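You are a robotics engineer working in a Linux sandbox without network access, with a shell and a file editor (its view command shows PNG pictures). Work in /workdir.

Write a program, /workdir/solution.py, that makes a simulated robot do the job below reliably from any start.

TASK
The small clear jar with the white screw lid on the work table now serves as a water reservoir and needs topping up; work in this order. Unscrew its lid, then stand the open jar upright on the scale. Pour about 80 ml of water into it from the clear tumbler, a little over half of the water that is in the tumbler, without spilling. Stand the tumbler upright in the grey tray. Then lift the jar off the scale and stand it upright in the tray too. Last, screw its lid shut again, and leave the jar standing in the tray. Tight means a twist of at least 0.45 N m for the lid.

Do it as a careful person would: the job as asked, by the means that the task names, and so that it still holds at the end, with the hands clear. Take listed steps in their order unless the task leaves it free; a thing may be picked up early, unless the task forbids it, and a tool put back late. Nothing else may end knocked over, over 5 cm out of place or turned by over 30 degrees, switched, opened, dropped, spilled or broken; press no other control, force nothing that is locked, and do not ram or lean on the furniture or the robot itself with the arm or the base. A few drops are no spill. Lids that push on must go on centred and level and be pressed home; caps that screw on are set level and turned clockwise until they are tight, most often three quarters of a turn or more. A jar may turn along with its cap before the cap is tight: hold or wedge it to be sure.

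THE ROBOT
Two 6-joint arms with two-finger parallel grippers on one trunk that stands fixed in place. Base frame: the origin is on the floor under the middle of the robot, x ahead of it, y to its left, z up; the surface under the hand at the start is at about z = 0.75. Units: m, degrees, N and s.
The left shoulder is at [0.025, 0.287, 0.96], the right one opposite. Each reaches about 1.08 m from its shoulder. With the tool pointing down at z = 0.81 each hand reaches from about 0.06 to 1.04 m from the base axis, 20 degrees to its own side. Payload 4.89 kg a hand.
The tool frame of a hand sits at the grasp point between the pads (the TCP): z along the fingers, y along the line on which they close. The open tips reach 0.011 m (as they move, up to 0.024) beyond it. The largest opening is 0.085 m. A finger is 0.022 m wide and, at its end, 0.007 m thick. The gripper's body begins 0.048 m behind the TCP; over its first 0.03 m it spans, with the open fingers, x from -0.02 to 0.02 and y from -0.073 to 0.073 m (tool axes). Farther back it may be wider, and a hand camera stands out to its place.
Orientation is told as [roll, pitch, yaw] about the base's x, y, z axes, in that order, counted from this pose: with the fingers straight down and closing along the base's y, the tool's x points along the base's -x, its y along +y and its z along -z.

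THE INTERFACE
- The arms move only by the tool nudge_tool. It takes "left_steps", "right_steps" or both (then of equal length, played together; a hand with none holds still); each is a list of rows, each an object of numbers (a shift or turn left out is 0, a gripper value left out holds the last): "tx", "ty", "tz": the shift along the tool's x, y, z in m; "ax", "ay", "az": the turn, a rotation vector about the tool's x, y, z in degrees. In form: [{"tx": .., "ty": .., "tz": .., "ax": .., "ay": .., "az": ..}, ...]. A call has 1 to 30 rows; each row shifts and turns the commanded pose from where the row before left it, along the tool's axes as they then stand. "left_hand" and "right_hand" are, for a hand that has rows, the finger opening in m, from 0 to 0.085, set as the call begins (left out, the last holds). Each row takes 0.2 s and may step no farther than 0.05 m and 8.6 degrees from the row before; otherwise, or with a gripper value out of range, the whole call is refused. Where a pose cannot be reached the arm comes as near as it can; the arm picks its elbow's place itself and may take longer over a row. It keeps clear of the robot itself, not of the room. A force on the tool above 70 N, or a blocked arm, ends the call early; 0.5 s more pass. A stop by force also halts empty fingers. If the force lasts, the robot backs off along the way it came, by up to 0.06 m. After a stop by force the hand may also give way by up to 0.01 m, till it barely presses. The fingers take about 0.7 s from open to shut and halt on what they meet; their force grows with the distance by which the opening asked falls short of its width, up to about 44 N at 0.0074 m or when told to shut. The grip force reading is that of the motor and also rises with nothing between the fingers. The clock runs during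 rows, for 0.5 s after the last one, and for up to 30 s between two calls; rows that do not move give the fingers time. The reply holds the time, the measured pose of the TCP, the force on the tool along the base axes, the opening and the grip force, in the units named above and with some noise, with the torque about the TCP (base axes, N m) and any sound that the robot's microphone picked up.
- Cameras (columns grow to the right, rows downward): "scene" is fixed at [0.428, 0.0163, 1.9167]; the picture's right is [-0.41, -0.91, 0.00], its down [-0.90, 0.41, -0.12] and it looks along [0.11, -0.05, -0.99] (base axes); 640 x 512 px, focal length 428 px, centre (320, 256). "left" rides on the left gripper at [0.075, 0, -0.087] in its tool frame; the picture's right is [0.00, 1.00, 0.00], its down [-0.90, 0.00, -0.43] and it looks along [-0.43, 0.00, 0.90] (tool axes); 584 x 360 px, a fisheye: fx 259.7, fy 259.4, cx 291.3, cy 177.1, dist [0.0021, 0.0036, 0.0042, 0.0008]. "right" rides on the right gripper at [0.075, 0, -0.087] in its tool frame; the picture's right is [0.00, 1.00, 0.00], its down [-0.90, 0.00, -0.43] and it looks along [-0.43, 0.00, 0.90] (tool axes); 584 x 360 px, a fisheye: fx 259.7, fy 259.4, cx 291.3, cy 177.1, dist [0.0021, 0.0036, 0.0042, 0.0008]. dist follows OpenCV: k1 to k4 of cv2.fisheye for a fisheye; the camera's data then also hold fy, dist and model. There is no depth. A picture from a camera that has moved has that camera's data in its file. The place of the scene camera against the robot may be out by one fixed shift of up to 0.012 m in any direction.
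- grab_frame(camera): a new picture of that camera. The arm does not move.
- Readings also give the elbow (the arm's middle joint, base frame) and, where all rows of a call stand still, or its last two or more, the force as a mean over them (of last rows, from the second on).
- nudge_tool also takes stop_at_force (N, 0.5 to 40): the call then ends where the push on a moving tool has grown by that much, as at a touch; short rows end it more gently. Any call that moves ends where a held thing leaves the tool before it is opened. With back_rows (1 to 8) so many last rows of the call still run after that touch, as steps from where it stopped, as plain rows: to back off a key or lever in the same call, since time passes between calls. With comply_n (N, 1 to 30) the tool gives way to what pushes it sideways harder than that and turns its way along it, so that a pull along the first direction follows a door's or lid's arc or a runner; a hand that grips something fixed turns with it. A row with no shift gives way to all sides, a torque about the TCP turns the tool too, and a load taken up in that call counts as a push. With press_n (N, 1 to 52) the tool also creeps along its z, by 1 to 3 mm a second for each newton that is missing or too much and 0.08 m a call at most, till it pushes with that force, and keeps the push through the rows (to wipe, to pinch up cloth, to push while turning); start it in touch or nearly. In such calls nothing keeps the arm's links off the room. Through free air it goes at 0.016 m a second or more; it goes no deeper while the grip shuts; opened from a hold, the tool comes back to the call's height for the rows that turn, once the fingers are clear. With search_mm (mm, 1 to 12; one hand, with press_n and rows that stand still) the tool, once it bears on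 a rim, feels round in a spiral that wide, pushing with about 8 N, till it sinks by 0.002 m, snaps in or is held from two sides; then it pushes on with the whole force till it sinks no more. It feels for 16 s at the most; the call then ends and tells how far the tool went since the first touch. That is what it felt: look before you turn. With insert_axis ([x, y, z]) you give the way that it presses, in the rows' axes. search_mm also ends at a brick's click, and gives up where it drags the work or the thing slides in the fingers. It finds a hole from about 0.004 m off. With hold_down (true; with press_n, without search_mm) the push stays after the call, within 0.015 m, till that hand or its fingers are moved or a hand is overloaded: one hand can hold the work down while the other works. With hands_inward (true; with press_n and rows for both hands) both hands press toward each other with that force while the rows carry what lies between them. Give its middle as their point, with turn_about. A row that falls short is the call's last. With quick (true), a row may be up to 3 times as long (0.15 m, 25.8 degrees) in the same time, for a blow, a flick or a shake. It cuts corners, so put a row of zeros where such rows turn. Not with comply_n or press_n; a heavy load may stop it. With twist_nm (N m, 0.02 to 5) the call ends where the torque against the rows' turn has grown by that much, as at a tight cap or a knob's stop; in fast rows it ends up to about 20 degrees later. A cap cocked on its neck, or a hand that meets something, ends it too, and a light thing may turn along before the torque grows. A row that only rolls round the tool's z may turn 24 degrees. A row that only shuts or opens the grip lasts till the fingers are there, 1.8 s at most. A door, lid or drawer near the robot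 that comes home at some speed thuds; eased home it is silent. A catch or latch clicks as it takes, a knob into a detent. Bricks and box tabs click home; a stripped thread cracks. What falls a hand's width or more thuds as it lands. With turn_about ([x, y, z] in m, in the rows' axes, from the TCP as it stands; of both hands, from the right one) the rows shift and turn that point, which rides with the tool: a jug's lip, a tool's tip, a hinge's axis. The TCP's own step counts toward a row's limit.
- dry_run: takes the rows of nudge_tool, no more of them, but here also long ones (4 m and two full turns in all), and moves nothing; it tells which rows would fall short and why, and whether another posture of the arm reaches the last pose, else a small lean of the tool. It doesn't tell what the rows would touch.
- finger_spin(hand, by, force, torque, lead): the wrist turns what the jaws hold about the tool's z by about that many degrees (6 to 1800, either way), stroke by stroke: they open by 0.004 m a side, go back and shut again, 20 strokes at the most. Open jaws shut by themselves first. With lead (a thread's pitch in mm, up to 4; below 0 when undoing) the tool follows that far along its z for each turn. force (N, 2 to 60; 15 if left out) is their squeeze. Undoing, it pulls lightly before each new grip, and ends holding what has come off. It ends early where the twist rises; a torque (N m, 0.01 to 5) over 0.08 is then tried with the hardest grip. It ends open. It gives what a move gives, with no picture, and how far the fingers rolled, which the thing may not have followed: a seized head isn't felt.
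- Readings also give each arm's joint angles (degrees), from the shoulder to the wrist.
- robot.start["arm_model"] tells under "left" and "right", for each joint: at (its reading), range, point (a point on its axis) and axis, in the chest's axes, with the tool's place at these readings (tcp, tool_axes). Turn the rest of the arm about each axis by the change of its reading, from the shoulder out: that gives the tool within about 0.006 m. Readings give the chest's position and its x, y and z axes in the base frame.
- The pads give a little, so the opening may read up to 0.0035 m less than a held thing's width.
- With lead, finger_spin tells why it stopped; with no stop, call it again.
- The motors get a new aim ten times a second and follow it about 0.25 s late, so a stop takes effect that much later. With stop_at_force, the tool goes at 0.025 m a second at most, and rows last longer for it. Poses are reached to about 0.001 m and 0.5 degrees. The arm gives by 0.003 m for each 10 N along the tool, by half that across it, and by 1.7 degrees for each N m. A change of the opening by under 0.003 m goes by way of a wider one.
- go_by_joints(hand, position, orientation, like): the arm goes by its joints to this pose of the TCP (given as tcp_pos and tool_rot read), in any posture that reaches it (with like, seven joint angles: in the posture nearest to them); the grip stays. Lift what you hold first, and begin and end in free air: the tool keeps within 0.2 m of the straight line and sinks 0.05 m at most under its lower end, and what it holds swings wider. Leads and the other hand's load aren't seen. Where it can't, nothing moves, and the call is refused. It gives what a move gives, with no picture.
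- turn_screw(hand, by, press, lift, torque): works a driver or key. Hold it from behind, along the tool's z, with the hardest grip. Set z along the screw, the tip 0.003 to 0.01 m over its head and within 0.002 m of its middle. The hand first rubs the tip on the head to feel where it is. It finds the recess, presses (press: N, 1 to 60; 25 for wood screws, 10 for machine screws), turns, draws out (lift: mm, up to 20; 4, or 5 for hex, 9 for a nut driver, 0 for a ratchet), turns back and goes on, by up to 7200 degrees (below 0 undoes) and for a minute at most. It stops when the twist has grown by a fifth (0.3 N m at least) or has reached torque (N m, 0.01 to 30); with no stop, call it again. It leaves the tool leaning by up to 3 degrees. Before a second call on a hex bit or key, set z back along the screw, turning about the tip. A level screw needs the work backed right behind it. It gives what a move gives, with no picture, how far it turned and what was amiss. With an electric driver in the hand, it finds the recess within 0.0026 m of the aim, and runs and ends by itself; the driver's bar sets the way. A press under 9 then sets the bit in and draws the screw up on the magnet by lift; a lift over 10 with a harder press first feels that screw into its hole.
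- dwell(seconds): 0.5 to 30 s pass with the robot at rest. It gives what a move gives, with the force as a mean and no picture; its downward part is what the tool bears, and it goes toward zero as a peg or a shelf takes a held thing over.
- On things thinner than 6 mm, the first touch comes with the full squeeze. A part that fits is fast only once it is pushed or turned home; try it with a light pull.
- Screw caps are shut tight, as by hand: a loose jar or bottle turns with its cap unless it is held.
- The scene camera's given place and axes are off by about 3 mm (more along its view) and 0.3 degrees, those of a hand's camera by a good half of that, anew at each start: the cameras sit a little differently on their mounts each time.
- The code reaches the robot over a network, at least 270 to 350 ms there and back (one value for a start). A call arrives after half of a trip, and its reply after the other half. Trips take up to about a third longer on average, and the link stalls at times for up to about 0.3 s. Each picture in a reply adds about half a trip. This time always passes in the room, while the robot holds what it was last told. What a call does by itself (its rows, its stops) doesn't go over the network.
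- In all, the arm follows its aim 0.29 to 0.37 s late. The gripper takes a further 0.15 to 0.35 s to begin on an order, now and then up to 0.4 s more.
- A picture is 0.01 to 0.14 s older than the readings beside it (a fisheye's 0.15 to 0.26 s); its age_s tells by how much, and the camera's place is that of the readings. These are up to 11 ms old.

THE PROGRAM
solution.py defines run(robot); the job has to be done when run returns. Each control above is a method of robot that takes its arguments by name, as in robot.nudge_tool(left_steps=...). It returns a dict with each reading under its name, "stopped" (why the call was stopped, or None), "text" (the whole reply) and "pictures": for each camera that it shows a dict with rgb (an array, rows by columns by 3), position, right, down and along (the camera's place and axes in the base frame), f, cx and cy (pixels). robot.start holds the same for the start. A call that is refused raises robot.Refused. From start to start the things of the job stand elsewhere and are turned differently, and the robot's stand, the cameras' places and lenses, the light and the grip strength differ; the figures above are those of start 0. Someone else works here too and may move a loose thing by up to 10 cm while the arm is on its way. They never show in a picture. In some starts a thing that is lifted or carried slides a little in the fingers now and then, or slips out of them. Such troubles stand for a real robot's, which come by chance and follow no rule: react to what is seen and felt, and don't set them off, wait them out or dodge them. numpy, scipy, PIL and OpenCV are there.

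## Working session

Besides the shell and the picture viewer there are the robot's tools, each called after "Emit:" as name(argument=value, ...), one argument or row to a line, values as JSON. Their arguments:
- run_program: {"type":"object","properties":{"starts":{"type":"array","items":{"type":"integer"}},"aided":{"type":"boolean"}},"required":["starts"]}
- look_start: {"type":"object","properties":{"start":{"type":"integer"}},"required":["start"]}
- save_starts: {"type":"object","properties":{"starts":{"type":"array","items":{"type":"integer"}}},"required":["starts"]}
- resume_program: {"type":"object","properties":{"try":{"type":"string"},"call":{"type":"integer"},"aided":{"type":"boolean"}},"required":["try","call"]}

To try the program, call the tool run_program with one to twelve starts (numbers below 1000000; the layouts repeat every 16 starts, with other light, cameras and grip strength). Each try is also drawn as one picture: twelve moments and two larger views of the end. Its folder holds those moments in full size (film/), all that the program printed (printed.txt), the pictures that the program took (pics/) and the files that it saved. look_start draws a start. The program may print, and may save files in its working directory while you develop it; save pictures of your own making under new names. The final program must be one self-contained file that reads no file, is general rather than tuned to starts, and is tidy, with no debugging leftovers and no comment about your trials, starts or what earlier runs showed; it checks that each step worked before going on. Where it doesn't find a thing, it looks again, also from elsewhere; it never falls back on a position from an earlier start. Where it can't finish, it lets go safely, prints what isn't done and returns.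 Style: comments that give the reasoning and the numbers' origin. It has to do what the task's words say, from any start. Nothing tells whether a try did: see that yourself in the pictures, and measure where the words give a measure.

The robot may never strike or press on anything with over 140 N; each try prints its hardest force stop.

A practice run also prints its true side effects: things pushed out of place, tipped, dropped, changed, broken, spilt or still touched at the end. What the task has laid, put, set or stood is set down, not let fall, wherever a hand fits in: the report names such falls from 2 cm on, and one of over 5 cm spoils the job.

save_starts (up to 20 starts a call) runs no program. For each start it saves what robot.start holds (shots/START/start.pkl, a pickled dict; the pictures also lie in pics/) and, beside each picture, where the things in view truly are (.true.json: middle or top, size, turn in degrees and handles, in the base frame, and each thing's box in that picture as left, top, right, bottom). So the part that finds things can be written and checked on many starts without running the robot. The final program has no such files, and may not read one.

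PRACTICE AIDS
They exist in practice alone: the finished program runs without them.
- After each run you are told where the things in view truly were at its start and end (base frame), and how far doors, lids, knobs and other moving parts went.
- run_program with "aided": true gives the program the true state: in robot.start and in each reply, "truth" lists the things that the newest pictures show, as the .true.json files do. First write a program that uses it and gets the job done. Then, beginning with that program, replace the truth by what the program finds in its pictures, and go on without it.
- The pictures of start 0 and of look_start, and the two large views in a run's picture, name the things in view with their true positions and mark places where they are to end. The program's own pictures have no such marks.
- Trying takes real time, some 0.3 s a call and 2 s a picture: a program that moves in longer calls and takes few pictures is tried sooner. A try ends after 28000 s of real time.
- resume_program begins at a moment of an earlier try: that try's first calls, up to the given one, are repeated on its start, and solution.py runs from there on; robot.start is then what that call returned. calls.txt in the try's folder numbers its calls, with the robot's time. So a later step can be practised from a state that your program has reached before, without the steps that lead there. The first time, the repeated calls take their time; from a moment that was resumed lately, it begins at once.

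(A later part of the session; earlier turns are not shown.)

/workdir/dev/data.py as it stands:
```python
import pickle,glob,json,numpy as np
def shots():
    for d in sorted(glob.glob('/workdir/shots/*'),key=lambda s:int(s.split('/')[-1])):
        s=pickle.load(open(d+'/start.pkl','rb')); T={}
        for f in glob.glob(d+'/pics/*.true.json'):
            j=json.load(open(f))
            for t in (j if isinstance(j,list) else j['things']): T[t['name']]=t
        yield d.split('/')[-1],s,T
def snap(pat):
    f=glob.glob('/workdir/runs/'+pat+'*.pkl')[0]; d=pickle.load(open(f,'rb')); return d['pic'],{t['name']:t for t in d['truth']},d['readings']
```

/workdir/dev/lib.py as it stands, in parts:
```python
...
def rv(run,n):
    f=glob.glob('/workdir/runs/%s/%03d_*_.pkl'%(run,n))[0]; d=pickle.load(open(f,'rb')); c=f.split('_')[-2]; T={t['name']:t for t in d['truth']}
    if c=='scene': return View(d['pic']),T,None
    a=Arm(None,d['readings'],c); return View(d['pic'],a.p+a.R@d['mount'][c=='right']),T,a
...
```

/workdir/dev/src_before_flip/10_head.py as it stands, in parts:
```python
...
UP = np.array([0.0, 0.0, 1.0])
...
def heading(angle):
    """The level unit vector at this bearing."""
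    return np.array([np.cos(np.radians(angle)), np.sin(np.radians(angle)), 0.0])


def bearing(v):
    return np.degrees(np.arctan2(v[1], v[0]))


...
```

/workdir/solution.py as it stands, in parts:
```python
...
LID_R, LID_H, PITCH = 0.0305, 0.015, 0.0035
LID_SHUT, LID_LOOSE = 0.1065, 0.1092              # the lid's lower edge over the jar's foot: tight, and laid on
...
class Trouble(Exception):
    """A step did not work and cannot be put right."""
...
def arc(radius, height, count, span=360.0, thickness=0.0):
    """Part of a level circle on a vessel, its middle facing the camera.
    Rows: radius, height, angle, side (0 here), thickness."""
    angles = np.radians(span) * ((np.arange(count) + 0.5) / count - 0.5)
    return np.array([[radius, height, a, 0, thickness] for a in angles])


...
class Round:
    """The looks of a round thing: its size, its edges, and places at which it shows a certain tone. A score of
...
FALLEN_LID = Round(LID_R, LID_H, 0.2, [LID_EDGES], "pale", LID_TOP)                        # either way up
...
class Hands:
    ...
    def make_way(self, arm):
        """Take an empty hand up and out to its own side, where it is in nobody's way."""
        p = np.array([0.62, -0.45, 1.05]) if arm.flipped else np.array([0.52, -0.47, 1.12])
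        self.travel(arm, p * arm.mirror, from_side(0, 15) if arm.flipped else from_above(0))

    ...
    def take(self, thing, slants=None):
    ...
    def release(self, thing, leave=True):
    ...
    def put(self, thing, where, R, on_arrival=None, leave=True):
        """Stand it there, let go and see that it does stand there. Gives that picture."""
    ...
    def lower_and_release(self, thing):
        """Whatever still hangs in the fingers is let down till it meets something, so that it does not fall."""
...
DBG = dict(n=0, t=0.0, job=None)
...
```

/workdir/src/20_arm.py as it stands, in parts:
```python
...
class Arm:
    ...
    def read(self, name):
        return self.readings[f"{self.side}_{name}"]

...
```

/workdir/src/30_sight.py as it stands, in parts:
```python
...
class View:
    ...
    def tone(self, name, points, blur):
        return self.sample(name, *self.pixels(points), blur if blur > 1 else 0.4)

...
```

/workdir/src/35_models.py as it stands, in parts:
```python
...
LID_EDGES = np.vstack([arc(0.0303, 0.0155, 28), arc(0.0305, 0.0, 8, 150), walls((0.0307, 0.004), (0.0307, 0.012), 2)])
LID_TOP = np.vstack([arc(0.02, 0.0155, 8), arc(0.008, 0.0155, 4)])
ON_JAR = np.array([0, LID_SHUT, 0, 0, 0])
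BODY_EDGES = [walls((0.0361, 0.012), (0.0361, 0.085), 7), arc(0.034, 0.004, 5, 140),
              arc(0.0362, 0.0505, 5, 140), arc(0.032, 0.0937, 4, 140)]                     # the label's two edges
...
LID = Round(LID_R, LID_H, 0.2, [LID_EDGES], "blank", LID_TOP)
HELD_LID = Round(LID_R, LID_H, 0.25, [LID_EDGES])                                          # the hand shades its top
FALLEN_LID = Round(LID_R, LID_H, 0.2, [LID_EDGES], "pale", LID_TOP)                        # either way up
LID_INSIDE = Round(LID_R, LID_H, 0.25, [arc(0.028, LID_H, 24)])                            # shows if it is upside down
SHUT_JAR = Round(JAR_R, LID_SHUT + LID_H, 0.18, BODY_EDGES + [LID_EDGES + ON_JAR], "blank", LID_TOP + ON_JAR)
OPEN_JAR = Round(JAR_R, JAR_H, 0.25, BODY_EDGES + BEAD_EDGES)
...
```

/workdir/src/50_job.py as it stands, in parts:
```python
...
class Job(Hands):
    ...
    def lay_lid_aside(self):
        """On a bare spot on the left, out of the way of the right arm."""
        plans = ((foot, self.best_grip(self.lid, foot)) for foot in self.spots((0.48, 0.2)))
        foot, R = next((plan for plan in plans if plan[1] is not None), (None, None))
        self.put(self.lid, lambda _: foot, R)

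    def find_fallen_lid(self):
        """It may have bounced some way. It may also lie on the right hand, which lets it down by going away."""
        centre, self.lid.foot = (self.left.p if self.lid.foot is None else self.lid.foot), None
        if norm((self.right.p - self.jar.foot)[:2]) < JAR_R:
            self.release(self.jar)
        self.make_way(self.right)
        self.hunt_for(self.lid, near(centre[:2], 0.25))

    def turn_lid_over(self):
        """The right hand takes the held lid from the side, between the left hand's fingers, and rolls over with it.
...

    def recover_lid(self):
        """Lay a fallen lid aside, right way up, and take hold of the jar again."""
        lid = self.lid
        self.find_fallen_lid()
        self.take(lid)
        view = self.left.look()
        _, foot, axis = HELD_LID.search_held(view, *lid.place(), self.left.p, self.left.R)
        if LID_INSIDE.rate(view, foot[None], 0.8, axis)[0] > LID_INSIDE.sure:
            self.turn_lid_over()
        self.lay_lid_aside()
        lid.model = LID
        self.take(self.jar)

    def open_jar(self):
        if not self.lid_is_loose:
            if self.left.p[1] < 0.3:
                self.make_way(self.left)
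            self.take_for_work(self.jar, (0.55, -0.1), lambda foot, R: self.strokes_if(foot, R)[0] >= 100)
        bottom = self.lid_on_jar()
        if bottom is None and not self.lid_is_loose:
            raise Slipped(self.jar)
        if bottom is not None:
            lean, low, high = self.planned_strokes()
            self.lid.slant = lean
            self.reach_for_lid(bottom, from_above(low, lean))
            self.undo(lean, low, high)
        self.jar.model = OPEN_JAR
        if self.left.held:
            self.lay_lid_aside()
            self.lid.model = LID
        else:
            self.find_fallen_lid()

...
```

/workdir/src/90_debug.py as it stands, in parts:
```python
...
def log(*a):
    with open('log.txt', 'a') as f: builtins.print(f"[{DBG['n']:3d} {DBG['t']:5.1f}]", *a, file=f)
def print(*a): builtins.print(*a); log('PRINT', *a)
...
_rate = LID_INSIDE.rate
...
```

```bash
cd /workdir; cat src/90_debug.py dev/build.sh dev/t10.py dev/tests.py dev/lib.py dev/c.sh; ls; ls dev
```

```text
# ---- development only ----
import pickle, json, time
np.set_printoptions(precision=4, suppress=True, linewidth=200)
DBG = dict(n=0, t=0.0, job=None)
def _r(v, k=4):
    return None if v is None else np.round(np.asarray(v, float), k).tolist()
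import builtins
def log(*a):
    with open('log.txt', 'a') as f: builtins.print(f"[{DBG['n']:3d} {DBG['t']:5.1f}]", *a, file=f)
def print(*a): builtins.print(*a); log('PRINT', *a)
class Spy:
    def __init__(s, robot): s._r = robot; s.start = robot.start; s.Refused = robot.Refused
    def __getattr__(s, name):
        def f(**kw):
            j = DBG['job']; d = DBG.get('drop')
            if d and name == 'nudge_tool' and 'left_steps' in kw and j.left.held is j.lid and DBG.get('step') == d[0]:
                p, R = j.left.p, j.left.R; jar = j.jar.place()[0]; was = norm((j.lid.place()[0] - jar)[:2])
                for k, row in enumerate(kw['left_steps']):
                    p = p + R @ [row.get(c, 0) for c in ('tx', 'ty', 'tz')]; R = R @ turn([row.get(c, 0) for c in ('ax', 'ay', 'az')], 1)
                    now = norm((p + R @ j.lid.seat[0] - jar)[:2])
                    if (was - d[1]) * (now - d[1]) < 0:
                        DBG['drop'] = None; log('FORCED DROP at', now, _r(p + R @ j.lid.seat[0]))
                        s._r.nudge_tool(left_steps=kw['left_steps'][:k + 1]); s._r.nudge_tool(left_steps=[{}], left_hand=0.066); DBG['n'] += 2
                        kw = dict(left_steps=[{}], left_hand=0.0); break
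            r = getattr(s._r, name)(**kw); DBG['n'] += 1; DBG['t'] = r.get('time', DBG['t'])
            if name == 'grab_frame':
                c = kw['camera']; j = DBG['job']
                pickle.dump(dict(pic=r['pictures'][c], readings=dict(j.left.readings, pictures=None), truth=r.get('truth', []), mount=[a.mount for a in j.arms]), open(f"{DBG['n']:03d}_{c}_.pkl", 'wb'))
                log('PIC', c)
            else:
                for k in ('left', 'right'):
                    if k + '_steps' in kw or kw.get('hand') == k:
                        o = {a: b for a, b in kw.items() if a not in (k + '_steps', 'position', 'orientation', 'like', 'insert_axis', 'hand')}
                        log(' ', k[0].upper(), len(kw.get(k + '_steps', [])), o or '', 'p', _r(r[k + '_tcp_pos']), 'w', r[k + '_width'], 'F', r[k + '_contact_force'], 'Tz', r[k + '_ft_torque'][2], ('STOP ' + str(r['stopped'])[:70]) if r['stopped'] else '', r.get('sound') or '')
                if 'search_mm' in kw: log(r['text'][:300])
                if name == 'dwell': log('dwell', {k: v for k, v in r.items() if 'force' in k and 'grip' not in k})
            return r
        return f
def _wrap(cls, name, show):
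    old = getattr(cls, name)
    def new(s, *a, **k):
        t = time.process_time(); r = old(s, *a, **k); log(name, show(s, a, r), 'cpu %.1f' % (time.process_time() - t)); return r
    setattr(cls, name, new)
_wrap(Round, 'search_held', lambda s, a, r: (round(r[0], 2), 'foot', _r(r[1]), 'shift', _r(r[1] - a[1]), 'lean', _r(np.degrees(r[2][:2]), 1)))
_rs = Round.search
def _search(s, *a, **k):
    r = _rs(s, *a, **k); DBG.setdefault('fits', []).append((round(r[0][0], 2), _r(r[0][1]))); return r
Round.search = _search
def _fits():
    return DBG.pop('fits', [])[-4:]
_wrap(Hands, 'sight', lambda s, a, r: (a[0].name, r, _r(a[0].foot), _fits()[-2:]))
_wrap(Hands, 'hunt', lambda s, a, r: (a[0], _r(r), _fits() and ''))
_wrap(Hands, 'check_scene', lambda s, a, r: ([_r(v) for v in s.flats.values()], _fits()))
_wrap(Job, 'lid_on_jar', lambda s, a, r: (_r(r), 'jar', _r(s.jar.place()[0])))
_wrap(Hands, 'choose_grip', lambda s, a, r: (a[0].name, a[0].slant, round(bearing(r[:, 1]) - 90)))
_wrap(Job, 'weigh', lambda s, a, r: r)
_wrap(Job, 'planned_strokes', lambda s, a, r: r)
_wrap(Job, 'sight_tray', lambda s, a, r: _r(s.flats[TRAY]))
_wrap(Job, 'lay_lid_on', lambda s, a, r: _r(s.lid.place()[0] - s.jar.place()[0]))
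_wrap(Job, 'turn_lid_over', lambda s, a, r: '')
_rate = LID_INSIDE.rate
def _inside(*a):
    r = _rate(*a); log('INSIDE', r); return r
LID_INSIDE.rate = _inside
_wrap(Job, 'tighten', lambda s, a, r: r)
MODELS = dict(SHUT_JAR=SHUT_JAR, OPEN_JAR=OPEN_JAR, TUMBLER=TUMBLER, LID=LID, FALLEN_LID=FALLEN_LID)
def dump_state(j):
    d = dict(n=DBG['n'], flats=[_r(j.flats[f], 5) for f in (TRAY, SCALE)] if j.flats else None, mounts=[_r(a.mount, 5) for a in j.arms], bare=_r(j.bare),
             things={t.name: dict(foot=_r(t.foot, 5), seat=_r(t.seat, 5), held=t.arm.held is t, slant=t.slant, model=[k for k, v in MODELS.items() if v is t.model][0]) for t in (j.jar, j.tumbler, j.lid)},
             other={k: (v.item() if isinstance(v, np.generic) else v) for k, v in vars(j).items() if v is None or isinstance(v, (bool, int, float, np.generic)) and k != 'bare'})
    json.dump(d, open(f"state_{DBG['n']:03d}.json", 'w'))
def load_state(j, d):
    A = lambda v: None if v is None else np.array(v)
    DBG['n'] = d['n']; j.flats = {TRAY: A(d['flats'][0]), SCALE: A(d['flats'][1])}; j.bare = A(d['bare'])
    for a, m in zip(j.arms, d['mounts']): a.mount = A(m)
    for t in (j.jar, j.tumbler, j.lid):
        e = d['things'][t.name]; t.foot = A(e['foot']); t.seat = None if e['seat'] is None else tuple(A(e['seat'])); t.model = MODELS[e['model']]; t.slant = e['slant']
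        if e['held']: t.arm.held = t
    vars(j).update(d['other'])
RESUME = None
TESTS = {}
_attempt = Job.attempt
def attempt(s, step):
    global RESUME
    if RESUME:
        if step.__name__ != RESUME[0]: return
        load_state(s, RESUME[1]); RESUME = None
    log('=====', step.__name__); dump_state(s); DBG['step'] = step.__name__
    test = TESTS.get(round(s.robot.start['left_tcp_pos'][0], 4), {}) if not DBG.get('test') else DBG['test']; DBG['test'] = test or {'none': 0}
    if step.__name__ == 'survey' or 'drop' in test: DBG['drop'] = test.pop('drop', None); log('TEST', test, DBG['drop'])
    for what, shift in test.get(step.__name__, {}).items():
        log('WRONG BELIEF', what, shift)
        if what == 'tray': s.flats[TRAY] = s.flats[TRAY] + np.r_[shift, 0]
        else: getattr(s, what).foot = getattr(s, what).foot + np.r_[shift, 0]
    if DBG.get('pre'): exec(DBG.pop('pre'), globals(), dict(s=s)); log('PRE done')
    if test.get('blind') == step.__name__:
        old = Hands.check_scene
        def once(self): Hands.check_scene = old; log('check_scene skipped')
        Hands.check_scene = once
    if step.__name__ == DBG.get('stop'): raise Trouble('asked to stop')
    return _attempt(s, step)
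Job.attempt = attempt
def run(robot):
    DBG['job'] = Job(Spy(robot)); DBG['job'].run(); log('end')
#!/bin/bash
# build.sh [final] | build.sh RUN CALL STEP [STOPSTEP]
cd /workdir; cat src/[1-5]*.py > solution.py
[ "$1" = final ] && exit
cat src/90_debug.py >> solution.py
if [ -n "$2" ]; then python - "$@" >> solution.py <<'P'
import sys,glob,json
d=json.load(open(glob.glob('/workdir/runs/%s*/state_%03d.json'%(sys.argv[1],int(sys.argv[2])))[0]))
print('RESUME = (%r, %r)'%(sys.argv[3],d))
if len(sys.argv)>4: print('DBG["stop"] = %r'%sys.argv[4])
P
fi
python -c "import solution"; rm -f log.txt
from lib import *
FAR=np.array([0,0,np.pi,0,0]); IN=arc(0.012,0.002,8)
M=dict(LID=LID,HELD=HELD_LID,
 U1=Round(LID_R,LID_H,.2,[arc(.0303,.015,14,170),arc(.0283,.015,20,240)+FAR],'pale',IN),
 U2=Round(LID_R,LID_H,.2,[arc(.0303,.015,14,170),arc(.0283,.015,20,240)+FAR,arc(.027,.003,6,140)+FAR],'pale',IN),
 U3=Round(LID_R,LID_H,.2,[arc(.0303,.015,14,170),arc(.0283,.015,20,240)+FAR,arc(.0303,.015,6,140)+FAR],'pale',IN))
fl=lambda xy:np.full(len(xy),TABLE)
def test(run,ns,lid=None):
    for n in ns:
        v,T,a=rv(run,n); out=[]; c=np.array(lid or T['lid']['centre'][:2])
        for k,m in M.items():
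            r=m.search(v,near(c,.016),.002,fl)[0]
            out.append('%s %.2f(%2.0f)'%(k,r[0],1000*norm(r[1]-c)))
        u,w=v.pixels(at(c,.76)); 
        wall=Round(LID_R,LID_H,.2,[arc(.03,0,2)],'blank',arc(.028,.009,8,120)+FAR); wall.count=2
        old=v.agreement; v.agreement=lambda p,*a:np.ones(p.shape[:2]); b=wall.rate(v,at(c,TABLE)[None],.8)[0]; v.agreement=old
        print(run,n,'scene' if a is None else a.side,' '.join(out),'wall blank %.2f'%b)
test('030_start20001',[51,52,56,57,60,61,64,65],[.652,-.018])
test('032_start20005',[134,151,153,157,159,166,169,176,186,211,215,216,220]); print()
test('032_start20005',[108,110,112])
test('030_start20006',[122,124,126,128],[.7915,.2117])
from lib import *
S={n:st for n,st,T in shots()}
T={'20001':dict(open_jar=dict(jar=[.07,-.07],tumbler=[.0,.1]),drop=('open_jar',.05)),
   '20003':dict(open_jar=dict(jar=[.03,.05]),pour=dict(tumbler=[.06,-.04]),tumbler_to_tray=dict(tray=[-.03,.07]),shut_jar=dict(lid=[.06,.06])),
   '20004':dict(drop=('open_jar',.012),shut_jar=dict(lid=[-.03,-.02])),
   '20006':dict(drop=('shut_jar',.16),pour=dict(jar=[.02,.03])),
   '20007':dict(drop=('shut_jar',.02)),
   '20008':dict(drop=('open_jar',.025),jar_to_tray=dict(jar=[-.03,.04])),
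}
open('/workdir/solution.py','a').write('TESTS = %r\n'%{round(S[n]['left_tcp_pos'][0],4):t for n,t in T.items()})
import sys,glob
for f in sorted(glob.glob('/workdir/src/[1-5]*.py')): exec(compile(open(f).read(),f,'exec'))
from data import *
np.set_printoptions(precision=4,suppress=True,linewidth=160)
MOUNT0=dict(left=np.array([.0747,.0025,-.0858]),right=np.array([.0750,-.0005,-.0864]))
def view0(pat):
    pic,T,r=snap(pat); side='left' if '_left_' in glob.glob('/workdir/runs/'+pat+'*.pkl')[0] else 'right'
    a=Arm(None,r,side); return View(pic,a.p+a.R@MOUNT0[side]),T,a
def foot(T,n): return np.array(T[n]['centre'][:2]+[T[n]['foot_top_z'][0]])
J='silica gel jar'
def rv(run,n):
    f=glob.glob('/workdir/runs/%s/%03d_*_.pkl'%(run,n))[0]; d=pickle.load(open(f,'rb')); c=f.split('_')[-2]; T={t['name']:t for t in d['truth']}
    if c=='scene': return View(d['pic']),T,None
    a=Arm(None,d['readings'],c); return View(d['pic'],a.p+a.R@d['mount'][c=='right']),T,a
def show(ims,out='a',cols=2,k=1.5):
    ims=[np.ascontiguousarray(i[...,::-1]) for i in ims]; ims+=[0*ims[0]]*(-len(ims)%cols)
    cv2.imwrite('/workdir/dev/%s.png'%out,cv2.resize(np.vstack([np.hstack(ims[i:i+cols]) for i in range(0,len(ims),cols)]),None,fx=k,fy=k,interpolation=cv2.INTER_CUBIC))
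f=$(ls -d /workdir/runs/$1*/ | head -1); g=$f/log.txt; [ -f $g ] || g=$f/printed.txt
sed -n "/^\[ *$2 /,/^\[ *$3 /p" $g | grep -v "PIC" | sed 's/cpu.*//; s/STOP stopped in/STOP/; s/(left hand)//; s/(right hand)//; s/the force on the tool changed by as mu.*/force/' | cut -c1-${4:-170}
dev
pics
runs
shots
solution.py
src
start0
a.png
aided1.py
b.png
bare.pkl
build.sh
c.sh
c1.py
c2.py
c3.py
c4.py
c5.py
clr.py
clr2.py
d1.py
d2.py
d3.py
d4.py
d5.py
data.py
disp.pkl
e1.py
e2.py
e3.py
e4.py
e5.py
e6.py
e7.py
e8.py
e_jar.txt
e_scale.txt
e_tray.txt
e_tum.txt
f1.py
f2.py
f3.py
flow.py
g0.txt
g1.txt
gen.py
grid.py
h1.py
h2.py
kin.py
lib.py
m0.png
m1.png
m2.png
m3.png
mk.sh
mock.py
mont.py
mv.py
o0.txt
o1.txt
ov.py
pm.py
pour1.py
pour2.py
pour_common.py
pr.sh
prof.py
pv.py
px.sh
px_head.py
rect.py
screw1.py
seat.py
src_before_flip
study.py
study2.py
study3.py
summ.py
sv.py
sv2.py
t1.py
t10.py
t2.py
t3.py
t4.py
t5.py
t6.py
t7.py
t8.py
t9.py
tests.py
vs.py
x1.py
x2.py
x3.py
x_lib.py
```

```bash
cd /workdir/dev; python t10.py; bash c.sh 032_start20005 103 160 150 | head -120
```

```text
030_start20001 51 left LID 0.18( 6) HELD 0.42( 2) U1 0.56( 2) U2 0.54( 2) U3 0.53( 2) wall blank 0.07
030_start20001 52 scene LID 0.10( 7) HELD 0.27( 7) U1 0.32( 8) U2 0.32( 8) U3 0.31( 8) wall blank 0.24
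030_start20001 56 scene LID 0.13( 6) HELD 0.31(11) U1 0.37( 8) U2 0.35( 8) U3 0.35( 8) wall blank 0.26
030_start20001 57 left LID 0.08( 3) HELD 0.35( 2) U1 0.34( 1) U2 0.36( 1) U3 0.34( 1) wall blank 0.06
030_start20001 60 scene LID 0.13( 6) HELD 0.32(11) U1 0.37( 8) U2 0.35( 8) U3 0.34( 8) wall blank 0.27
030_start20001 61 left LID 0.11( 5) HELD 0.29(12) U1 0.33(13) U2 0.30(12) U3 0.31(13) wall blank 0.19
030_start20001 64 scene LID 0.13( 7) HELD 0.32(11) U1 0.36( 8) U2 0.34( 8) U3 0.34( 8) wall blank 0.26
030_start20001 65 left LID 0.13(14) HELD 0.35( 3) U1 0.42( 1) U2 0.41( 1) U3 0.40( 1) wall blank 0.05
032_start20005 134 left LID 0.18(10) HELD 0.33( 5) U1 0.58( 1) U2 0.56( 1) U3 0.51( 1) wall blank 0.10
032_start20005 151 left LID 0.18(10) HELD 0.33( 4) U1 0.56( 1) U2 0.54( 1) U3 0.49( 1) wall blank 0.09
032_start20005 153 left LID 0.16(10) HELD 0.31( 1) U1 0.59( 0) U2 0.56( 0) U3 0.52( 1) wall blank 0.02
032_start20005 157 left LID 0.16( 7) HELD 0.32( 2) U1 0.58( 1) U2 0.54( 1) U3 0.51( 1) wall blank 0.01
032_start20005 159 left LID 0.14( 2) HELD 0.28( 1) U1 0.53( 0) U2 0.49( 0) U3 0.47( 0) wall blank 0.00
032_start20005 166 left LID 0.13( 2) HELD 0.30( 1) U1 0.55( 1) U2 0.52( 1) U3 0.48( 1) wall blank 0.00
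032_start20005 169 left LID 0.11( 2) HELD 0.30( 1) U1 0.49( 0) U2 0.46( 0) U3 0.44( 0) wall blank 0.00
032_start20005 176 left LID 0.17( 7) HELD 0.32( 2) U1 0.59( 1) U2 0.57( 1) U3 0.52( 1) wall blank 0.05
032_start20005 186 left LID 0.19(11) HELD 0.33( 7) U1 0.58( 0) U2 0.57( 0) U3 0.51( 0) wall blank 0.12
032_start20005 211 scene LID 0.11(15) HELD 0.33(13) U1 0.31( 9) U2 0.31( 9) U3 0.31(11) wall blank 0.11
032_start20005 215 scene LID 0.13(12) HELD 0.33(15) U1 0.36( 9) U2 0.34( 9) U3 0.34(10) wall blank 0.14
032_start20005 216 left LID 0.13( 5) HELD 0.41( 1) U1 0.49( 1) U2 0.47( 1) U3 0.48( 0) wall blank 0.02
032_start20005 220 left LID 0.16( 5) HELD 0.38( 9) U1 0.43( 1) U2 0.39( 1) U3 0.41( 2) wall blank 0.08

032_start20005 108 left LID 0.44( 1) HELD 0.45( 1) U1 0.44( 1) U2 0.37( 1) U3 0.42( 1) wall blank 0.95
032_start20005 110 left LID 0.42( 1) HELD 0.43( 1) U1 0.30( 1) U2 0.25( 1) U3 0.32( 1) wall blank 0.97
032_start20005 112 left LID 0.29( 1) HELD 0.32( 1) U1 0.26( 1) U2 0.23( 0) U3 0.29( 0) wall blank 0.89
030_start20006 122 left LID 0.48( 1) HELD 0.50( 1) U1 0.40( 1) U2 0.35( 1) U3 0.41( 1) wall blank 0.91
030_start20006 124 left LID 0.46( 1) HELD 0.50( 1) U1 0.39( 1) U2 0.34( 1) U3 0.39( 0) wall blank 0.83
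030_start20006 126 left LID 0.40( 0) HELD 0.44( 0) U1 0.27( 1) U2 0.23( 1) U3 0.28( 1) wall blank 0.92
030_start20006 128 left LID 0.28( 0) HELD 0.35( 0) U1 0.21( 0) U2 0.18( 0) U3 0.23( 0) wall blank 0.91
[103   0.0] ===== shut_jar
[104 308.1]   R 1 {'right_hand': 0.085} p [0.9031, 0.1397, 0.8325] w 0.0853 F [0.6, -0.1, -0.2] Tz 0.01  
[105 310.5]   R 7  p [0.8533, 0.0903, 0.8478] w 0.0853 F [0.3, 0.4, 0.2] Tz -0.01  
[106 315.5]   R 20  p [0.6195, -0.4501, 1.052] w 0.0853 F [-0.2, 0.1, 0.4] Tz 0.05  
[106 315.5] choose_grip ('lid', 0, -10) 
[107 319.5]   L 12  p [0.4802, 0.1987, 0.8718] w 0.0853 F [-0.5, -0.4, -0.3] Tz -0.01  
[108 319.5] sight ('lid', True, [0.4794, 0.1975, 0.75], [(0.44, [0.4794, 0.1975]), (0.44, [0.4794, 0.1975])]) 
[109 322.5]   L 4  p [0.4799, 0.1977, 0.8025] w 0.0853 F [0.4, -0.5, 0.3] Tz 0.0  
[110 322.5] sight ('lid', True, [0.4795, 0.1978, 0.75], [(0.42, [0.4795, 0.1978]), (0.42, [0.4794, 0.1978])]) 
[111 326.4]   L 9 {'stop_at_force': 5} p [0.4784, 0.1962, 0.7698] w 0.0853 F [0.9, -0.1, -0.1] Tz 0.0  
[112 326.4] sight ('lid', True, [0.4795, 0.1979, 0.75], [(0.29, [0.4795, 0.1979]), (0.29, [0.4795, 0.198])]) 
[113 329.0]   L 2  p [0.4789, 0.1978, 0.7717] w 0.0853 F [0.2, 0.1, 0.4] Tz 0.0  
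[114 331.3]   L 1 {'left_hand': 0.0} p [0.4788, 0.198, 0.7719] w 0.06 F [1.0, 0.5, -0.1] Tz 0.02  
[115 336.3]   L 19  p [0.5811, -0.0486, 0.9314] w 0.06 F [0.2, 0.5, -0.1] Tz 0.02  
[116 339.7]   R 12  p [0.5103, -0.1174, 0.9144] w 0.0853 F [-0.4, 0.1, 0.3] Tz 0.01  
[117 342.6]   R 10  p [0.5744, -0.0574, 0.9166] w 0.0853 F [0.5, 0.3, -0.3] Tz 0.03  
[118 344.9]   R 1 {'right_hand': 0.0} p [0.5742, -0.0575, 0.9167] w 0.0613 F [0.5, 0.2, 0.9] Tz -0.03  
[119 346.6]   L 1 {'left_hand': 0.075} p [0.581, -0.0486, 0.9313] w 0.0751 F [-0.1, 0.8, -0.4] Tz 0.0  
[120 348.6]   L 5  p [0.5793, -0.0496, 1.0308] w 0.0751 F [-0.6, -0.6, -0.6] Tz 0.01  
[121 354.9]   R 27  p [0.5751, -0.0573, 0.9177] w 0.0613 F [1.0, 0.2, 0.0] Tz -0.01  
[122 358.2]   L 11  p [0.5798, -0.0462, 0.9326] w 0.0751 F [0.7, 0.0, -0.7] Tz -0.02  
[123 360.5]   L 1 {'left_hand': 0.0} p [0.5796, -0.0462, 0.9329] w 0.0601 F [0.0, -0.5, -0.2] Tz 0.19  
[124 362.3]   R 1 {'right_hand': 0.085} p [0.5753, -0.0572, 0.9176] w 0.0854 F [-0.1, 0.0, -0.2] Tz -0.02  
[125 364.9]   R 8  p [0.5101, -0.1216, 0.9148] w 0.0854 F [-0.5, 0.2, -1.2] Tz 0.01  
[126 371.3]   R 27  p [0.5115, -0.1181, 0.9193] w 0.0854 F [0.5, 0.3, 0.0] Tz -0.03  
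[127 374.7]   R 12  p [0.6203, -0.451, 1.0496] w 0.0854 F [0.7, 0.2, -0.3] Tz 0.02  
[127 374.7] turn_lid_over  
[128 374.7] check_scene ([[0.9375, 0.1808, 0.1125], [0.7103, 0.0588, 0.225]], [(0.39, [0.9114, 0.1362]), (0.39, [0.9115, 0.1361]), (0.33, [0.9139, 0.2
[129 381.9]   L 18  p [0.4803, 0.2006, 0.8103] w 0.0601 F [1.1, 0.6, -0.6] Tz 0.01  
[130 385.0]   L 11 {'stop_at_force': 5} p [0.48, 0.2009, 0.7759] w 0.0601 F [-0.2, -0.7, 0.9] Tz 0.01  
[131 386.9]   L 22 {'stop_at_force': 3.0} p [0.48, 0.2008, 0.7736] w 0.0601 F [-0.8, 0.1, -0.4] Tz 0.03 STOP row 5 : force
[132 388.6]   L 1 {'left_hand': 0.085} p [0.48, 0.2009, 0.7736] w 0.0855 F [1.5, 0.3, -0.3] Tz 0.0  
[133 391.1]   L 8  p [0.4785, 0.2011, 0.8541] w 0.0855 F [-0.5, -0.8, -0.4] Tz -0.02  
[134 391.1] sight ('lid', True, [0.4781, 0.2048, 0.75], [(0.33, [0.4781, 0.2048]), (0.33, [0.4784, 0.2048])]) 
[135 395.9]   L 12  p [0.5218, 0.4693, 1.119] w 0.0855 F [-0.2, 0.1, -0.1] Tz -0.02  
[135 395.9] choose_grip ('jar', 1, -132) 
[136 401.3]   R 20  p [0.8573, 0.0855, 0.9316] w 0.0854 F [0.5, -0.3, -0.9] Tz -0.04  
[137 401.3] sight ('jar', True, [0.9069, 0.1442, 0.754], [(0.5, [0.9069, 0.1442]), (0.5, [0.9069, 0.1442])]) 
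[138 404.5]   R 5  p [0.8564, 0.0895, 0.8463] w 0.0854 F [0.0, -0.5, 0.1] Tz 0.01  
[139 404.5] sight ('jar', True, [0.9074, 0.1441, 0.754], [(0.47, [0.9074, 0.1441]), (0.47, [0.9075, 0.1441])]) 
[140 408.2]   R 8  p [0.9038, 0.1403, 0.833] w 0.0854 F [-0.2, 0.1, 0.1] Tz 0.0  
[141 408.2] sight ('jar', True, [0.9079, 0.1442, 0.754], [(0.4, [0.9079, 0.1442]), (0.4, [0.908, 0.1441])]) 
[142 411.9]   R 1 {'right_hand': 0.0} p [0.9038, 0.1402, 0.8334] w 0.0718 F [-0.2, 0.7, 1.0] Tz -0.01  
[142 411.9] PRE done
[143 411.9] lid_on_jar (None, 'jar', [0.9078, 0.1443, 0.754]) 
[144 414.6]   R 1 {'right_hand': 0.085} p [0.9038, 0.1402, 0.8335] w 0.0852 F [0.6, 0.0, 0.4] Tz 0.0  
[145 416.9]   R 7  p [0.8577, 0.0876, 0.8489] w 0.0849 F [-0.5, -0.5, -0.3] Tz 0.03  
[146 422.0]   R 20  p [0.6187, -0.4511, 1.0481] w 0.0849 F [0.3, -0.6, 0.2] Tz 0.03  
[149 422.0] hunt ('lid', [0.4837, 0.2024], '') 
[149 422.0] choose_grip ('lid', 0, -10) 
[150 428.9]   L 12  p [0.4814, 0.2038, 0.873] w 0.0855 F [0.1, 1.2, 0.3] Tz 0.0  
[151 428.9] sight ('lid', True, [0.4788, 0.1989, 0.75], [(0.33, [0.4788, 0.1989]), (0.32, [0.4722, 0.2048])]) 
[152 431.9]   L 4  p [0.4799, 0.1977, 0.8019] w 0.0855 F [-0.4, 0.3, 0.8] Tz -0.01  
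[153 431.9] sight ('lid', True, [0.4728, 0.2067, 0.75], [(0.28, [0.4728, 0.2067]), (0.28, [0.4728, 0.2067])]) 
[153 431.9] choose_grip ('lid', 0, -10) 
[154 435.3]   L 4  p [0.4741, 0.2091, 0.871] w 0.0855 F [-0.7, 0.6, 0.3] Tz 0.0  
[155 435.3] sight ('lid', True, [0.4723, 0.2043, 0.75], [(0.34, [0.4723, 0.2043]), (0.34, [0.4782, 0.2048])]) 
[156 438.2]   L 4  p [0.4734, 0.2032, 0.8018] w 0.0855 F [-0.4, 0.5, -0.6] Tz 0.04  
[157 438.2] sight ('lid', True, [0.4751, 0.2051, 0.75], [(0.28, [0.4751, 0.2051]), (0.28, [0.4751, 0.205])]) 
[158 442.1]   L 9 {'stop_at_force': 5} p [0.475, 0.2046, 0.7713] w 0.0855 F [-1.3, 0.3, 0.2] Tz 0.01  
[159 442.1] sight ('lid', True, [0.4689, 0.2036, 0.75], [(0.22, [0.4689, 0.2036]), (0.2, [0.4797, 0.2019])]) 
[160 445.2]   L 5  p [0.4744, 0.205, 0.8018] w 0.0855 F [-0.6, 0.1, -0.2] Tz 0.04  
```

```bash
cd /workdir/dev; grep -n "INSIDE\|search_held" ../runs/032*/log.txt | cut -c1-170; cat > t11.py <<'E'
from lib import *
import re
for run in sorted(glob.glob('/workdir/runs/02[59]_*'))+glob.glob('/workdir/runs/032*'):
    name=run.split('/')[-1]
    try: L=open(run+'/log.txt').read()
    except: continue
    out=[]
    for m in re.finditer(r"\[ *(\d+) [^\]]*\] search_held \(([\d.]+), 'foot', (\[[^\]]*\])",L):
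        n=int(m[1]); f=np.array(eval(m[3]))
        try: v,T,a=rv(name,n)
        except: continue
        if a.side!='left' or a.width>0.065: continue
        pts=f+0.009*UP+0.028*np.array([[heading(bearing(f-v.eye)+x) for x in range(-50,51,20)]])
        out.append('%d:%.2f'%(n,v.tone('blank',pts,.8).mean()))
    print(name,out)
E
python t11.py
```

```text
93:[169 459.1] search_held (0.44, 'foot', [0.4848, 0.2045, 0.7466], 'shift', [0.013, -0.0023, -0.0034], 'lean', [-0.4, 0.1]) cpu 0.3
94:[169 459.1] INSIDE [0.1032]
025_start10804 ['109:0.84']
025_start11928 ['105:0.36']
025_start13051 ['124:0.48']
025_start1600 ['109:0.77']
025_start2721 ['128:0.52']
025_start3842 ['48:0.92', '131:0.77']
025_start4965 ['107:0.42']
025_start5209 ['121:0.37']
025_start6330 ['109:0.87']
025_start7452 ['121:0.39']
025_start8573 ['110:0.92']
025_start9695 ['172:0.74']
029_start20000 ['136:0.77']
029_start20002 ['123:0.77']
029_start20005 ['116:0.44']
029_start20012 ['124:0.40']
029_start53051 ['131:0.33']
029_start53052 ['125:0.40']
032_start20005 ['169:0.00']
```

```bash
cd /workdir; python - <<'E'
import re
def sub(f,a,b):
    s=open(f).read(); assert s.count(a)==1,(f,a,s.count(a)); open(f,'w').write(s.replace(a,b))
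sub('src/35_models.py','''FALLEN_LID = Round(LID_R, LID_H, 0.2, [LID_EDGES], "pale", LID_TOP)                        # either way up
LID_INSIDE = Round(LID_R, LID_H, 0.25, [arc(0.028, LID_H, 24)])                            # shows if it is upside down
''','''FALLEN_LID = Round(LID_R, LID_H, 0.2, EITHER_WAY_UP, "pale", arc(0.012, 0.002, 8))
''')
sub('src/35_models.py','''ON_JAR = np.array([0, LID_SHUT, 0, 0, 0])
''','''ON_JAR, FAR_SIDE = np.array([0, LID_SHUT, 0, 0, 0]), np.array([0, 0, np.pi, 0, 0])
EITHER_WAY_UP = [arc(0.0303, LID_H, 14, 170), arc(0.0283, LID_H, 20, 240) + FAR_SIDE]      # a lid's upper edge
''')
sub('src/50_job.py','''        """On a bare spot on the left, out of the way of the right arm."""''','''        """On a bare spot on the left, out of the way of the right arm. Gives a picture of it there."""''')
sub('src/50_job.py','''        self.put(self.lid, lambda _: foot, R)
''','''        return self.put(self.lid, lambda _: foot, R)
''')
s=open('src/50_job.py').read()
a=s.index('    def recover_lid'); b=s.index('    def open_jar')
s=s[:a]+'''    def recover_lid(self):
        """Lay a fallen lid aside, right way up, and take hold of the jar again. Upside down it shows the thread in
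        its far wall, which is under 0.15 blank; the top that would hide it is over 0.8."""
        lid = self.lid
        self.find_fallen_lid()
        for upside_down in (False, True, True):
            self.take(lid)
            if upside_down:
                self.turn_lid_over()
            view = self.lay_lid_aside()
            far_wall = 0.028 * np.array([[heading(bearing(lid.foot - view.eye) + a) for a in range(-50, 51, 20)]])
            if view.tone("blank", lid.foot + 0.009 * UP + far_wall, 0.8).mean() > 0.45:
                lid.model = LID
                return self.take(self.jar)
        raise Trouble("the lid keeps lying upside down")

'''+s[b:]
open('src/50_job.py','w').write(s)
sub('src/90_debug.py','''_rate = LID_INSIDE.rate
def _inside(*a):
    r = _rate(*a); log('INSIDE', r); return r
LID_INSIDE.rate = _inside
''','')
E
bash dev/build.sh 029_start20005 103 shut_jar; echo "DBG['pre'] = 's.release(s.jar); s.make_way(s.right); s.take(s.lid); s.turn_lid_over(); s.lid.model = FALLEN_LID; s.lay_lid_aside(); s.make_way(s.left); s.take(s.jar)'" >> solution.py
```

```text
(no output)
```

Emit:
resume_program(
  try="029_start20005",
  call=103,
  aided=true,
)

```text
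start 20005: the program crashed; ended at 383 s after 26 calls; force stops 0; side effects: none; picture: runs/033_start20005/film.png
truly, at the start (base frame, m): silica gel jar middle [0.397, -0.016, 0.809], turned 168.0 degrees; kitchen scale pan top [0.728, 0.06, 0.768], turned -90.0 degrees; tumbler middle [0.533, 0.029, 0.796], turned 180.0 degrees; print tray top [0.935, 0.18, 0.753], turned -90.0 degrees; lid middle [0.397, -0.016, 0.864], turned 168.0 degrees; printed gear middle [0.64, -0.182, 0.759], turned -56.0 degrees; printed gear middle [0.66, -0.13, 0.759], turned -90.0 degrees; printed gear middle [0.688, -0.175, 0.759], turned -73.0 degrees; hex key middle [0.7, 0.26, 0.752], turned -10.0 degrees; kitchen scale tare button middle [0.624, 0.005, 0.769], slid to -0.0 (shut 0.0, open 0.002); printed block middle [0.835, -0.14, 0.761], turned -86.0 degrees; kitchen scale middle [0.71, 0.06, 0.759], turned -90.0 degrees; pliers middle [0.688, -0.408, 0.758], turned -20.0 degrees
truly, at the end (base frame, m): silica gel jar middle [0.907, 0.144, 0.813], turned -129.0 degrees; kitchen scale pan top [0.728, 0.06, 0.768], turned -90.0 degrees; tumbler middle [0.915, 0.241, 0.8], turned -165.0 degrees; print tray top [0.935, 0.18, 0.753], turned -90.0 degrees; lid middle [0.519, 0.133, 0.757], turned 55.0 degrees; hex key middle [0.7, 0.26, 0.752], turned -10.0 degrees; kitchen scale tare button middle [0.624, 0.005, 0.769], slid to -0.0 (shut 0.0, open 0.002); kitchen scale middle [0.71, 0.06, 0.759], turned -90.0 degrees; sanding block middle [0.66, -0.52, 0.765], turned 5.0 degrees; pliers middle [0.688, -0.408, 0.758], turned -20.0 degrees; sponge middle [0.835, -0.535, 0.766]; printed gear middle [0.66, -0.13, 0.759], turned -90.0 degrees; scrap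 cup middle [0.79, -0.67, 0.783], turned -90.0 degrees; printed gear middle [0.64, -0.182, 0.759], turned -56.0 degrees; printed gear middle [0.688, -0.175, 0.759], turned -73.0 degrees; support scrap middle [0.807, -0.67, 0.76], turned -10.0 degrees
truly, parts that move: kitchen scale tare button slides from 0 (shut) to 2 (open) mm: -0 at the start, -0 to -0 on the way, -0 at the end
Traceback (most recent call last):
  File "solution.py", line 1619, in run
    DBG['job'] = Job(Spy(robot)); DBG['job'].run(); log('end')
                                  ~~~~~~~~~~~~~~^^
  File "solution.py", line 1506, in run
    self.attempt(step)
    ~~~~~~~~~~~~^^^^^^
  File "solution.py", line 1610, in attempt
    if DBG.get('pre'): exec(DBG.pop('pre'), globals(), dict(s=s)); log('PRE done')
                       ~~~~^^^^^^^^^^^^^^^^^^^^^^^^^^^^^^^^^^^^^^
  File "<string>", line 1, in <module>
  File "solution.py", line 1195, in lay_lid_aside
    return self.put(self.lid, lambda _: foot, R)
           ~~~~~~~~^^^^^^^^^^^^^^^^^^^^^^^^^^^^^
  File "solution.py", line 1026, in put
    self.stand(thing, where, R, on_arrival)
    ~~~~~~~~~~^^^^^^^^^^^^^^^^^^^^^^^^^^^^^
  File "solution.py", line 1000, in stand
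    self.carry(thing, at(where(misses), CARRY), R)
    ~~~~~~~~~~^^^^^^^^^^^^^^^^^^^^^^^^^^^^^^^^^^^^
  File "solution.py", line 914, in carry
    return self.travel(arm, *thing.carried_to(foot, R))
           ~~~~~~~~~~~^^^^^^^^^^^^^^^^^^^^^^^^^^^^^^^^^
  File "solution.py", line 902, in travel
    stopped = arm.follow(*self.clear_way(arm, p, R, without))
  File "solution.py", line 296, in follow
    return next(filter(None, (self.play(rows, **options) for rows in calls)), None)
  File "solution.py", line 296, in <genexpr>
    return next(filter(None, (self.play(rows, **options) for rows in calls)), None)
                              ~~~~~~~~~^^^^^^^^^^^^^^^^^
  File "solution.py", line 280, in play
    return self.call("nudge_tool", **{f"{self.side}_steps": rows}, **options)
           ~~~~~~~~~^^^^^^^^^^^^^^^^^^^^^^^^^^^^^^^^^^^^^^^^^^^^^^^^^^^^^^^^^
  File "solution.py", line 276, in call
    raise Slipped(self.held)
<run_path>.Slipped: <<run_path>.Lid object at 0x7f19ef47a900>
```

```bash
cd /workdir; bash dev/c.sh 033_start20005 114 140 200; tail -5 runs/033_start20005/calls.txt | cut -c1-300
```

```text
[114 331.4]   L 1 {'left_hand': 0.0} p [0.48, 0.1979, 0.7726] w 0.0602 F [-0.5, -0.9, -0.5] Tz -0.01  
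[115 336.2]   L 19  p [0.5811, -0.0506, 0.9313] w 0.0602 F [-0.4, -0.7, -0.1] Tz 0.0  
[116 339.7]   R 12  p [0.5107, -0.1184, 0.9138] w 0.0853 F [-0.1, -0.2, 0.1] Tz -0.02  
[117 342.6]   R 10  p [0.5735, -0.0575, 0.9158] w 0.0853 F [-0.1, -0.3, 0.0] Tz 0.01  
[118 344.9]   R 1 {'right_hand': 0.0} p [0.5737, -0.0584, 0.9161] w 0.0613 F [0.4, -0.2, -0.2] Tz -0.29  
[119 346.6]   L 1 {'left_hand': 0.075} p [0.5813, -0.0502, 0.9314] w 0.0752 F [0.1, 0.5, 0.0] Tz 0.01  
[120 348.6]   L 5  p [0.5796, -0.0515, 1.031] w 0.0752 F [0.0, 0.0, 0.1] Tz -0.03  
[121 354.9]   R 27  p [0.5742, -0.0585, 0.9162] w 0.0604 F [0.2, 0.6, -0.2] Tz 0.01  
[122 358.2]   L 11  p [0.5794, -0.0483, 0.9321] w 0.0752 F [-0.2, -0.4, -0.2] Tz -0.02  
[123 360.5]   L 1 {'left_hand': 0.0} p [0.5786, -0.0491, 0.9329] w 0.0609 F [-3.7, -2.4, 0.9] Tz 0.17  
[124 363.2]   R 1 {'right_hand': 0.085} p [0.5761, -0.057, 0.9162] w 0.0852 F [0.4, -0.1, -0.2] Tz 0.03  
[125 365.9]   R 9  p [0.5081, -0.1241, 0.9151] w 0.0852 F [-0.1, 0.8, 0.2] Tz -0.01  
[126 372.4]   R 27  p [0.5094, -0.1193, 0.9182] w 0.0852 F [0.6, 0.2, -0.7] Tz 0.0  
[127 375.8]   R 12  p [0.6184, -0.451, 1.0495] w 0.0852 F [0.4, -0.1, 0.1] Tz -0.03  
[127 375.8] turn_lid_over  
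[128 375.8] check_scene ([[0.9375, 0.1808, 0.1125], [0.7103, 0.0588, 0.225]], [(0.39, [0.9114, 0.1362]), (0.39, [0.9115, 0.1361]), (0.33, [0.9139, 0.2306]), (0.33, [0.9138, 0.2306])]) 
[129 382.5]   L 18  p [0.4833, 0.1969, 0.8131] w 0.0001 F [0.1, 0.2, -0.1] Tz -0.04 STOP row 17 : the held thing left the tool; the comma 
125 365.9 s nudge_tool
126 372.4 s nudge_tool
127 375.8 s nudge_tool
128 376.1 s grab_frame
129 382.5 s nudge_tool
```

View /workdir/runs/033_start20005/film.png

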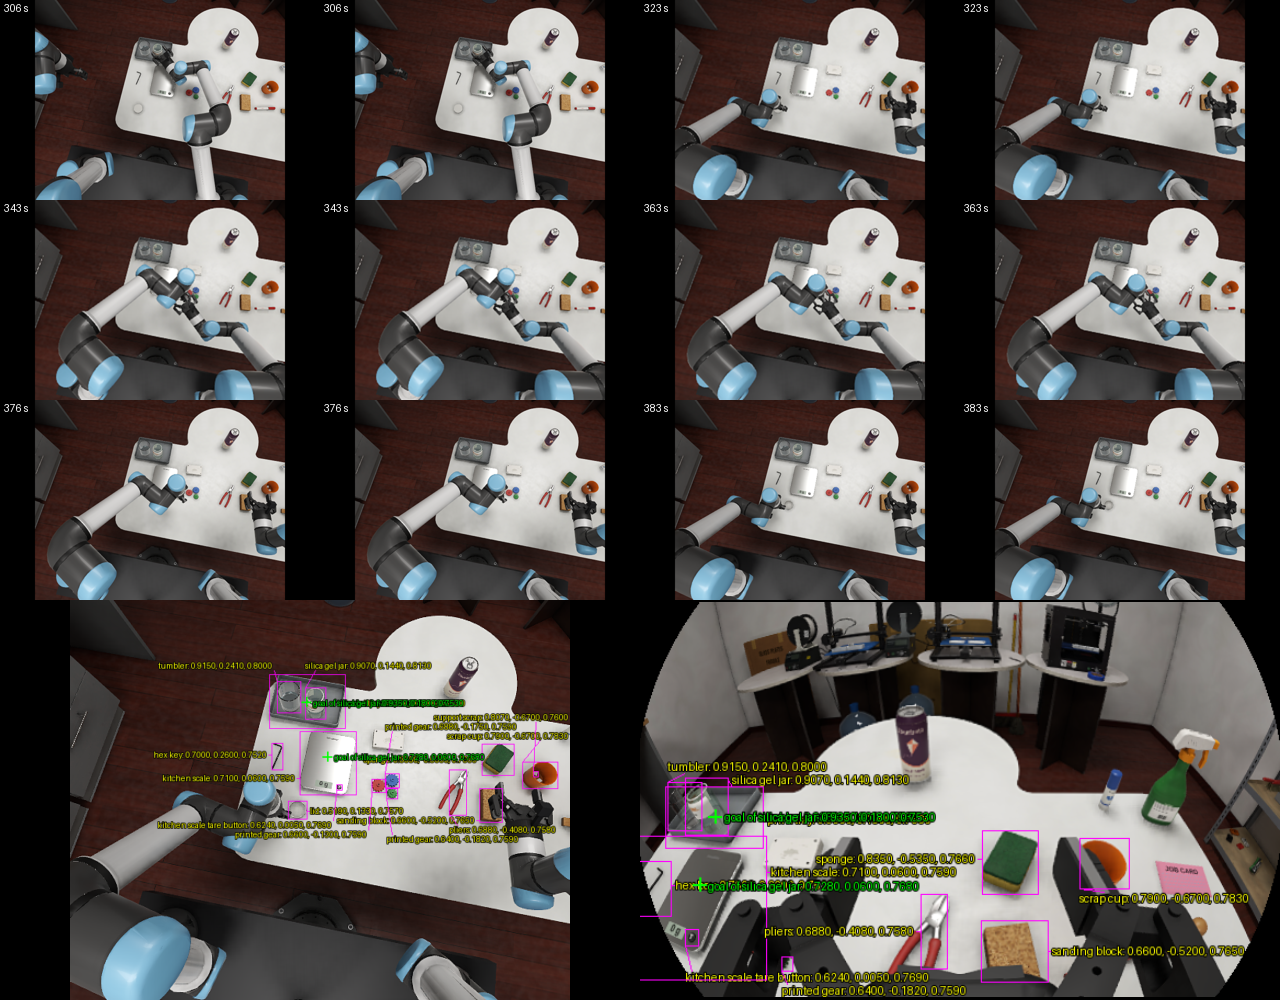

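```bash
cd /workdir; bash dev/build.sh 029_start20005 103 shut_jar; cat >> solution.py <<'E'
DBG['pre'] = """
s.release(s.jar); s.make_way(s.right); s.take(s.lid); s.turn_lid_over(); s.lid.model = FALLEN_LID
try: s.lay_lid_aside()
except Slipped: s.lower_and_release(s.lid)
s.make_way(s.left); s.take(s.jar)"""
E
```

```text
(no output)
```

Emit:
resume_program(
  try="029_start20005",
  call=103,
  aided=true,
)

```text
start 20005: the program ran to its end; ended at 646 s after 142 calls; force stops 0; side effects: none; picture: runs/034_start20005/film.png
truly, at the start (base frame, m): silica gel jar middle [0.397, -0.016, 0.809], turned 168.0 degrees; kitchen scale pan top [0.728, 0.06, 0.768], turned -90.0 degrees; tumbler middle [0.533, 0.029, 0.796], turned 180.0 degrees; print tray top [0.935, 0.18, 0.753], turned -90.0 degrees; lid middle [0.397, -0.016, 0.864], turned 168.0 degrees; printed gear middle [0.64, -0.182, 0.759], turned -56.0 degrees; printed gear middle [0.66, -0.13, 0.759], turned -90.0 degrees; printed gear middle [0.688, -0.175, 0.759], turned -73.0 degrees; hex key middle [0.7, 0.26, 0.752], turned -10.0 degrees; kitchen scale tare button middle [0.624, 0.005, 0.769], slid to -0.0 (shut 0.0, open 0.002); printed block middle [0.835, -0.14, 0.761], turned -86.0 degrees; kitchen scale middle [0.71, 0.06, 0.759], turned -90.0 degrees; pliers middle [0.688, -0.408, 0.758], turned -20.0 degrees
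truly, at the end (base frame, m): silica gel jar middle [0.908, 0.145, 0.813], turned -130.0 degrees; kitchen scale pan top [0.728, 0.06, 0.768], turned -90.0 degrees; tumbler middle [0.915, 0.241, 0.8], turned -165.0 degrees; print tray top [0.935, 0.18, 0.753], turned -90.0 degrees; sanding block middle [0.66, -0.52, 0.765], turned 5.0 degrees; pliers middle [0.688, -0.408, 0.758], turned -20.0 degrees; sponge middle [0.835, -0.535, 0.766]; scrap cup middle [0.79, -0.67, 0.783], turned -90.0 degrees; printed gear middle [0.64, -0.182, 0.759], turned -56.0 degrees; printed gear middle [0.688, -0.175, 0.759], turned -73.0 degrees; support scrap middle [0.807, -0.67, 0.76], turned -10.0 degrees; printed gear middle [0.66, -0.13, 0.759], turned -90.0 degrees; rubber stamp middle [0.65, -0.8, 0.789], turned -90.0 degrees
truly, parts that move: kitchen scale tare button slides from 0 (shut) to 2 (open) mm: -0 at the start, -0 to -0 on the way, -0 at the end
The lid has slipped or shifted; taking it again.
Done.
```

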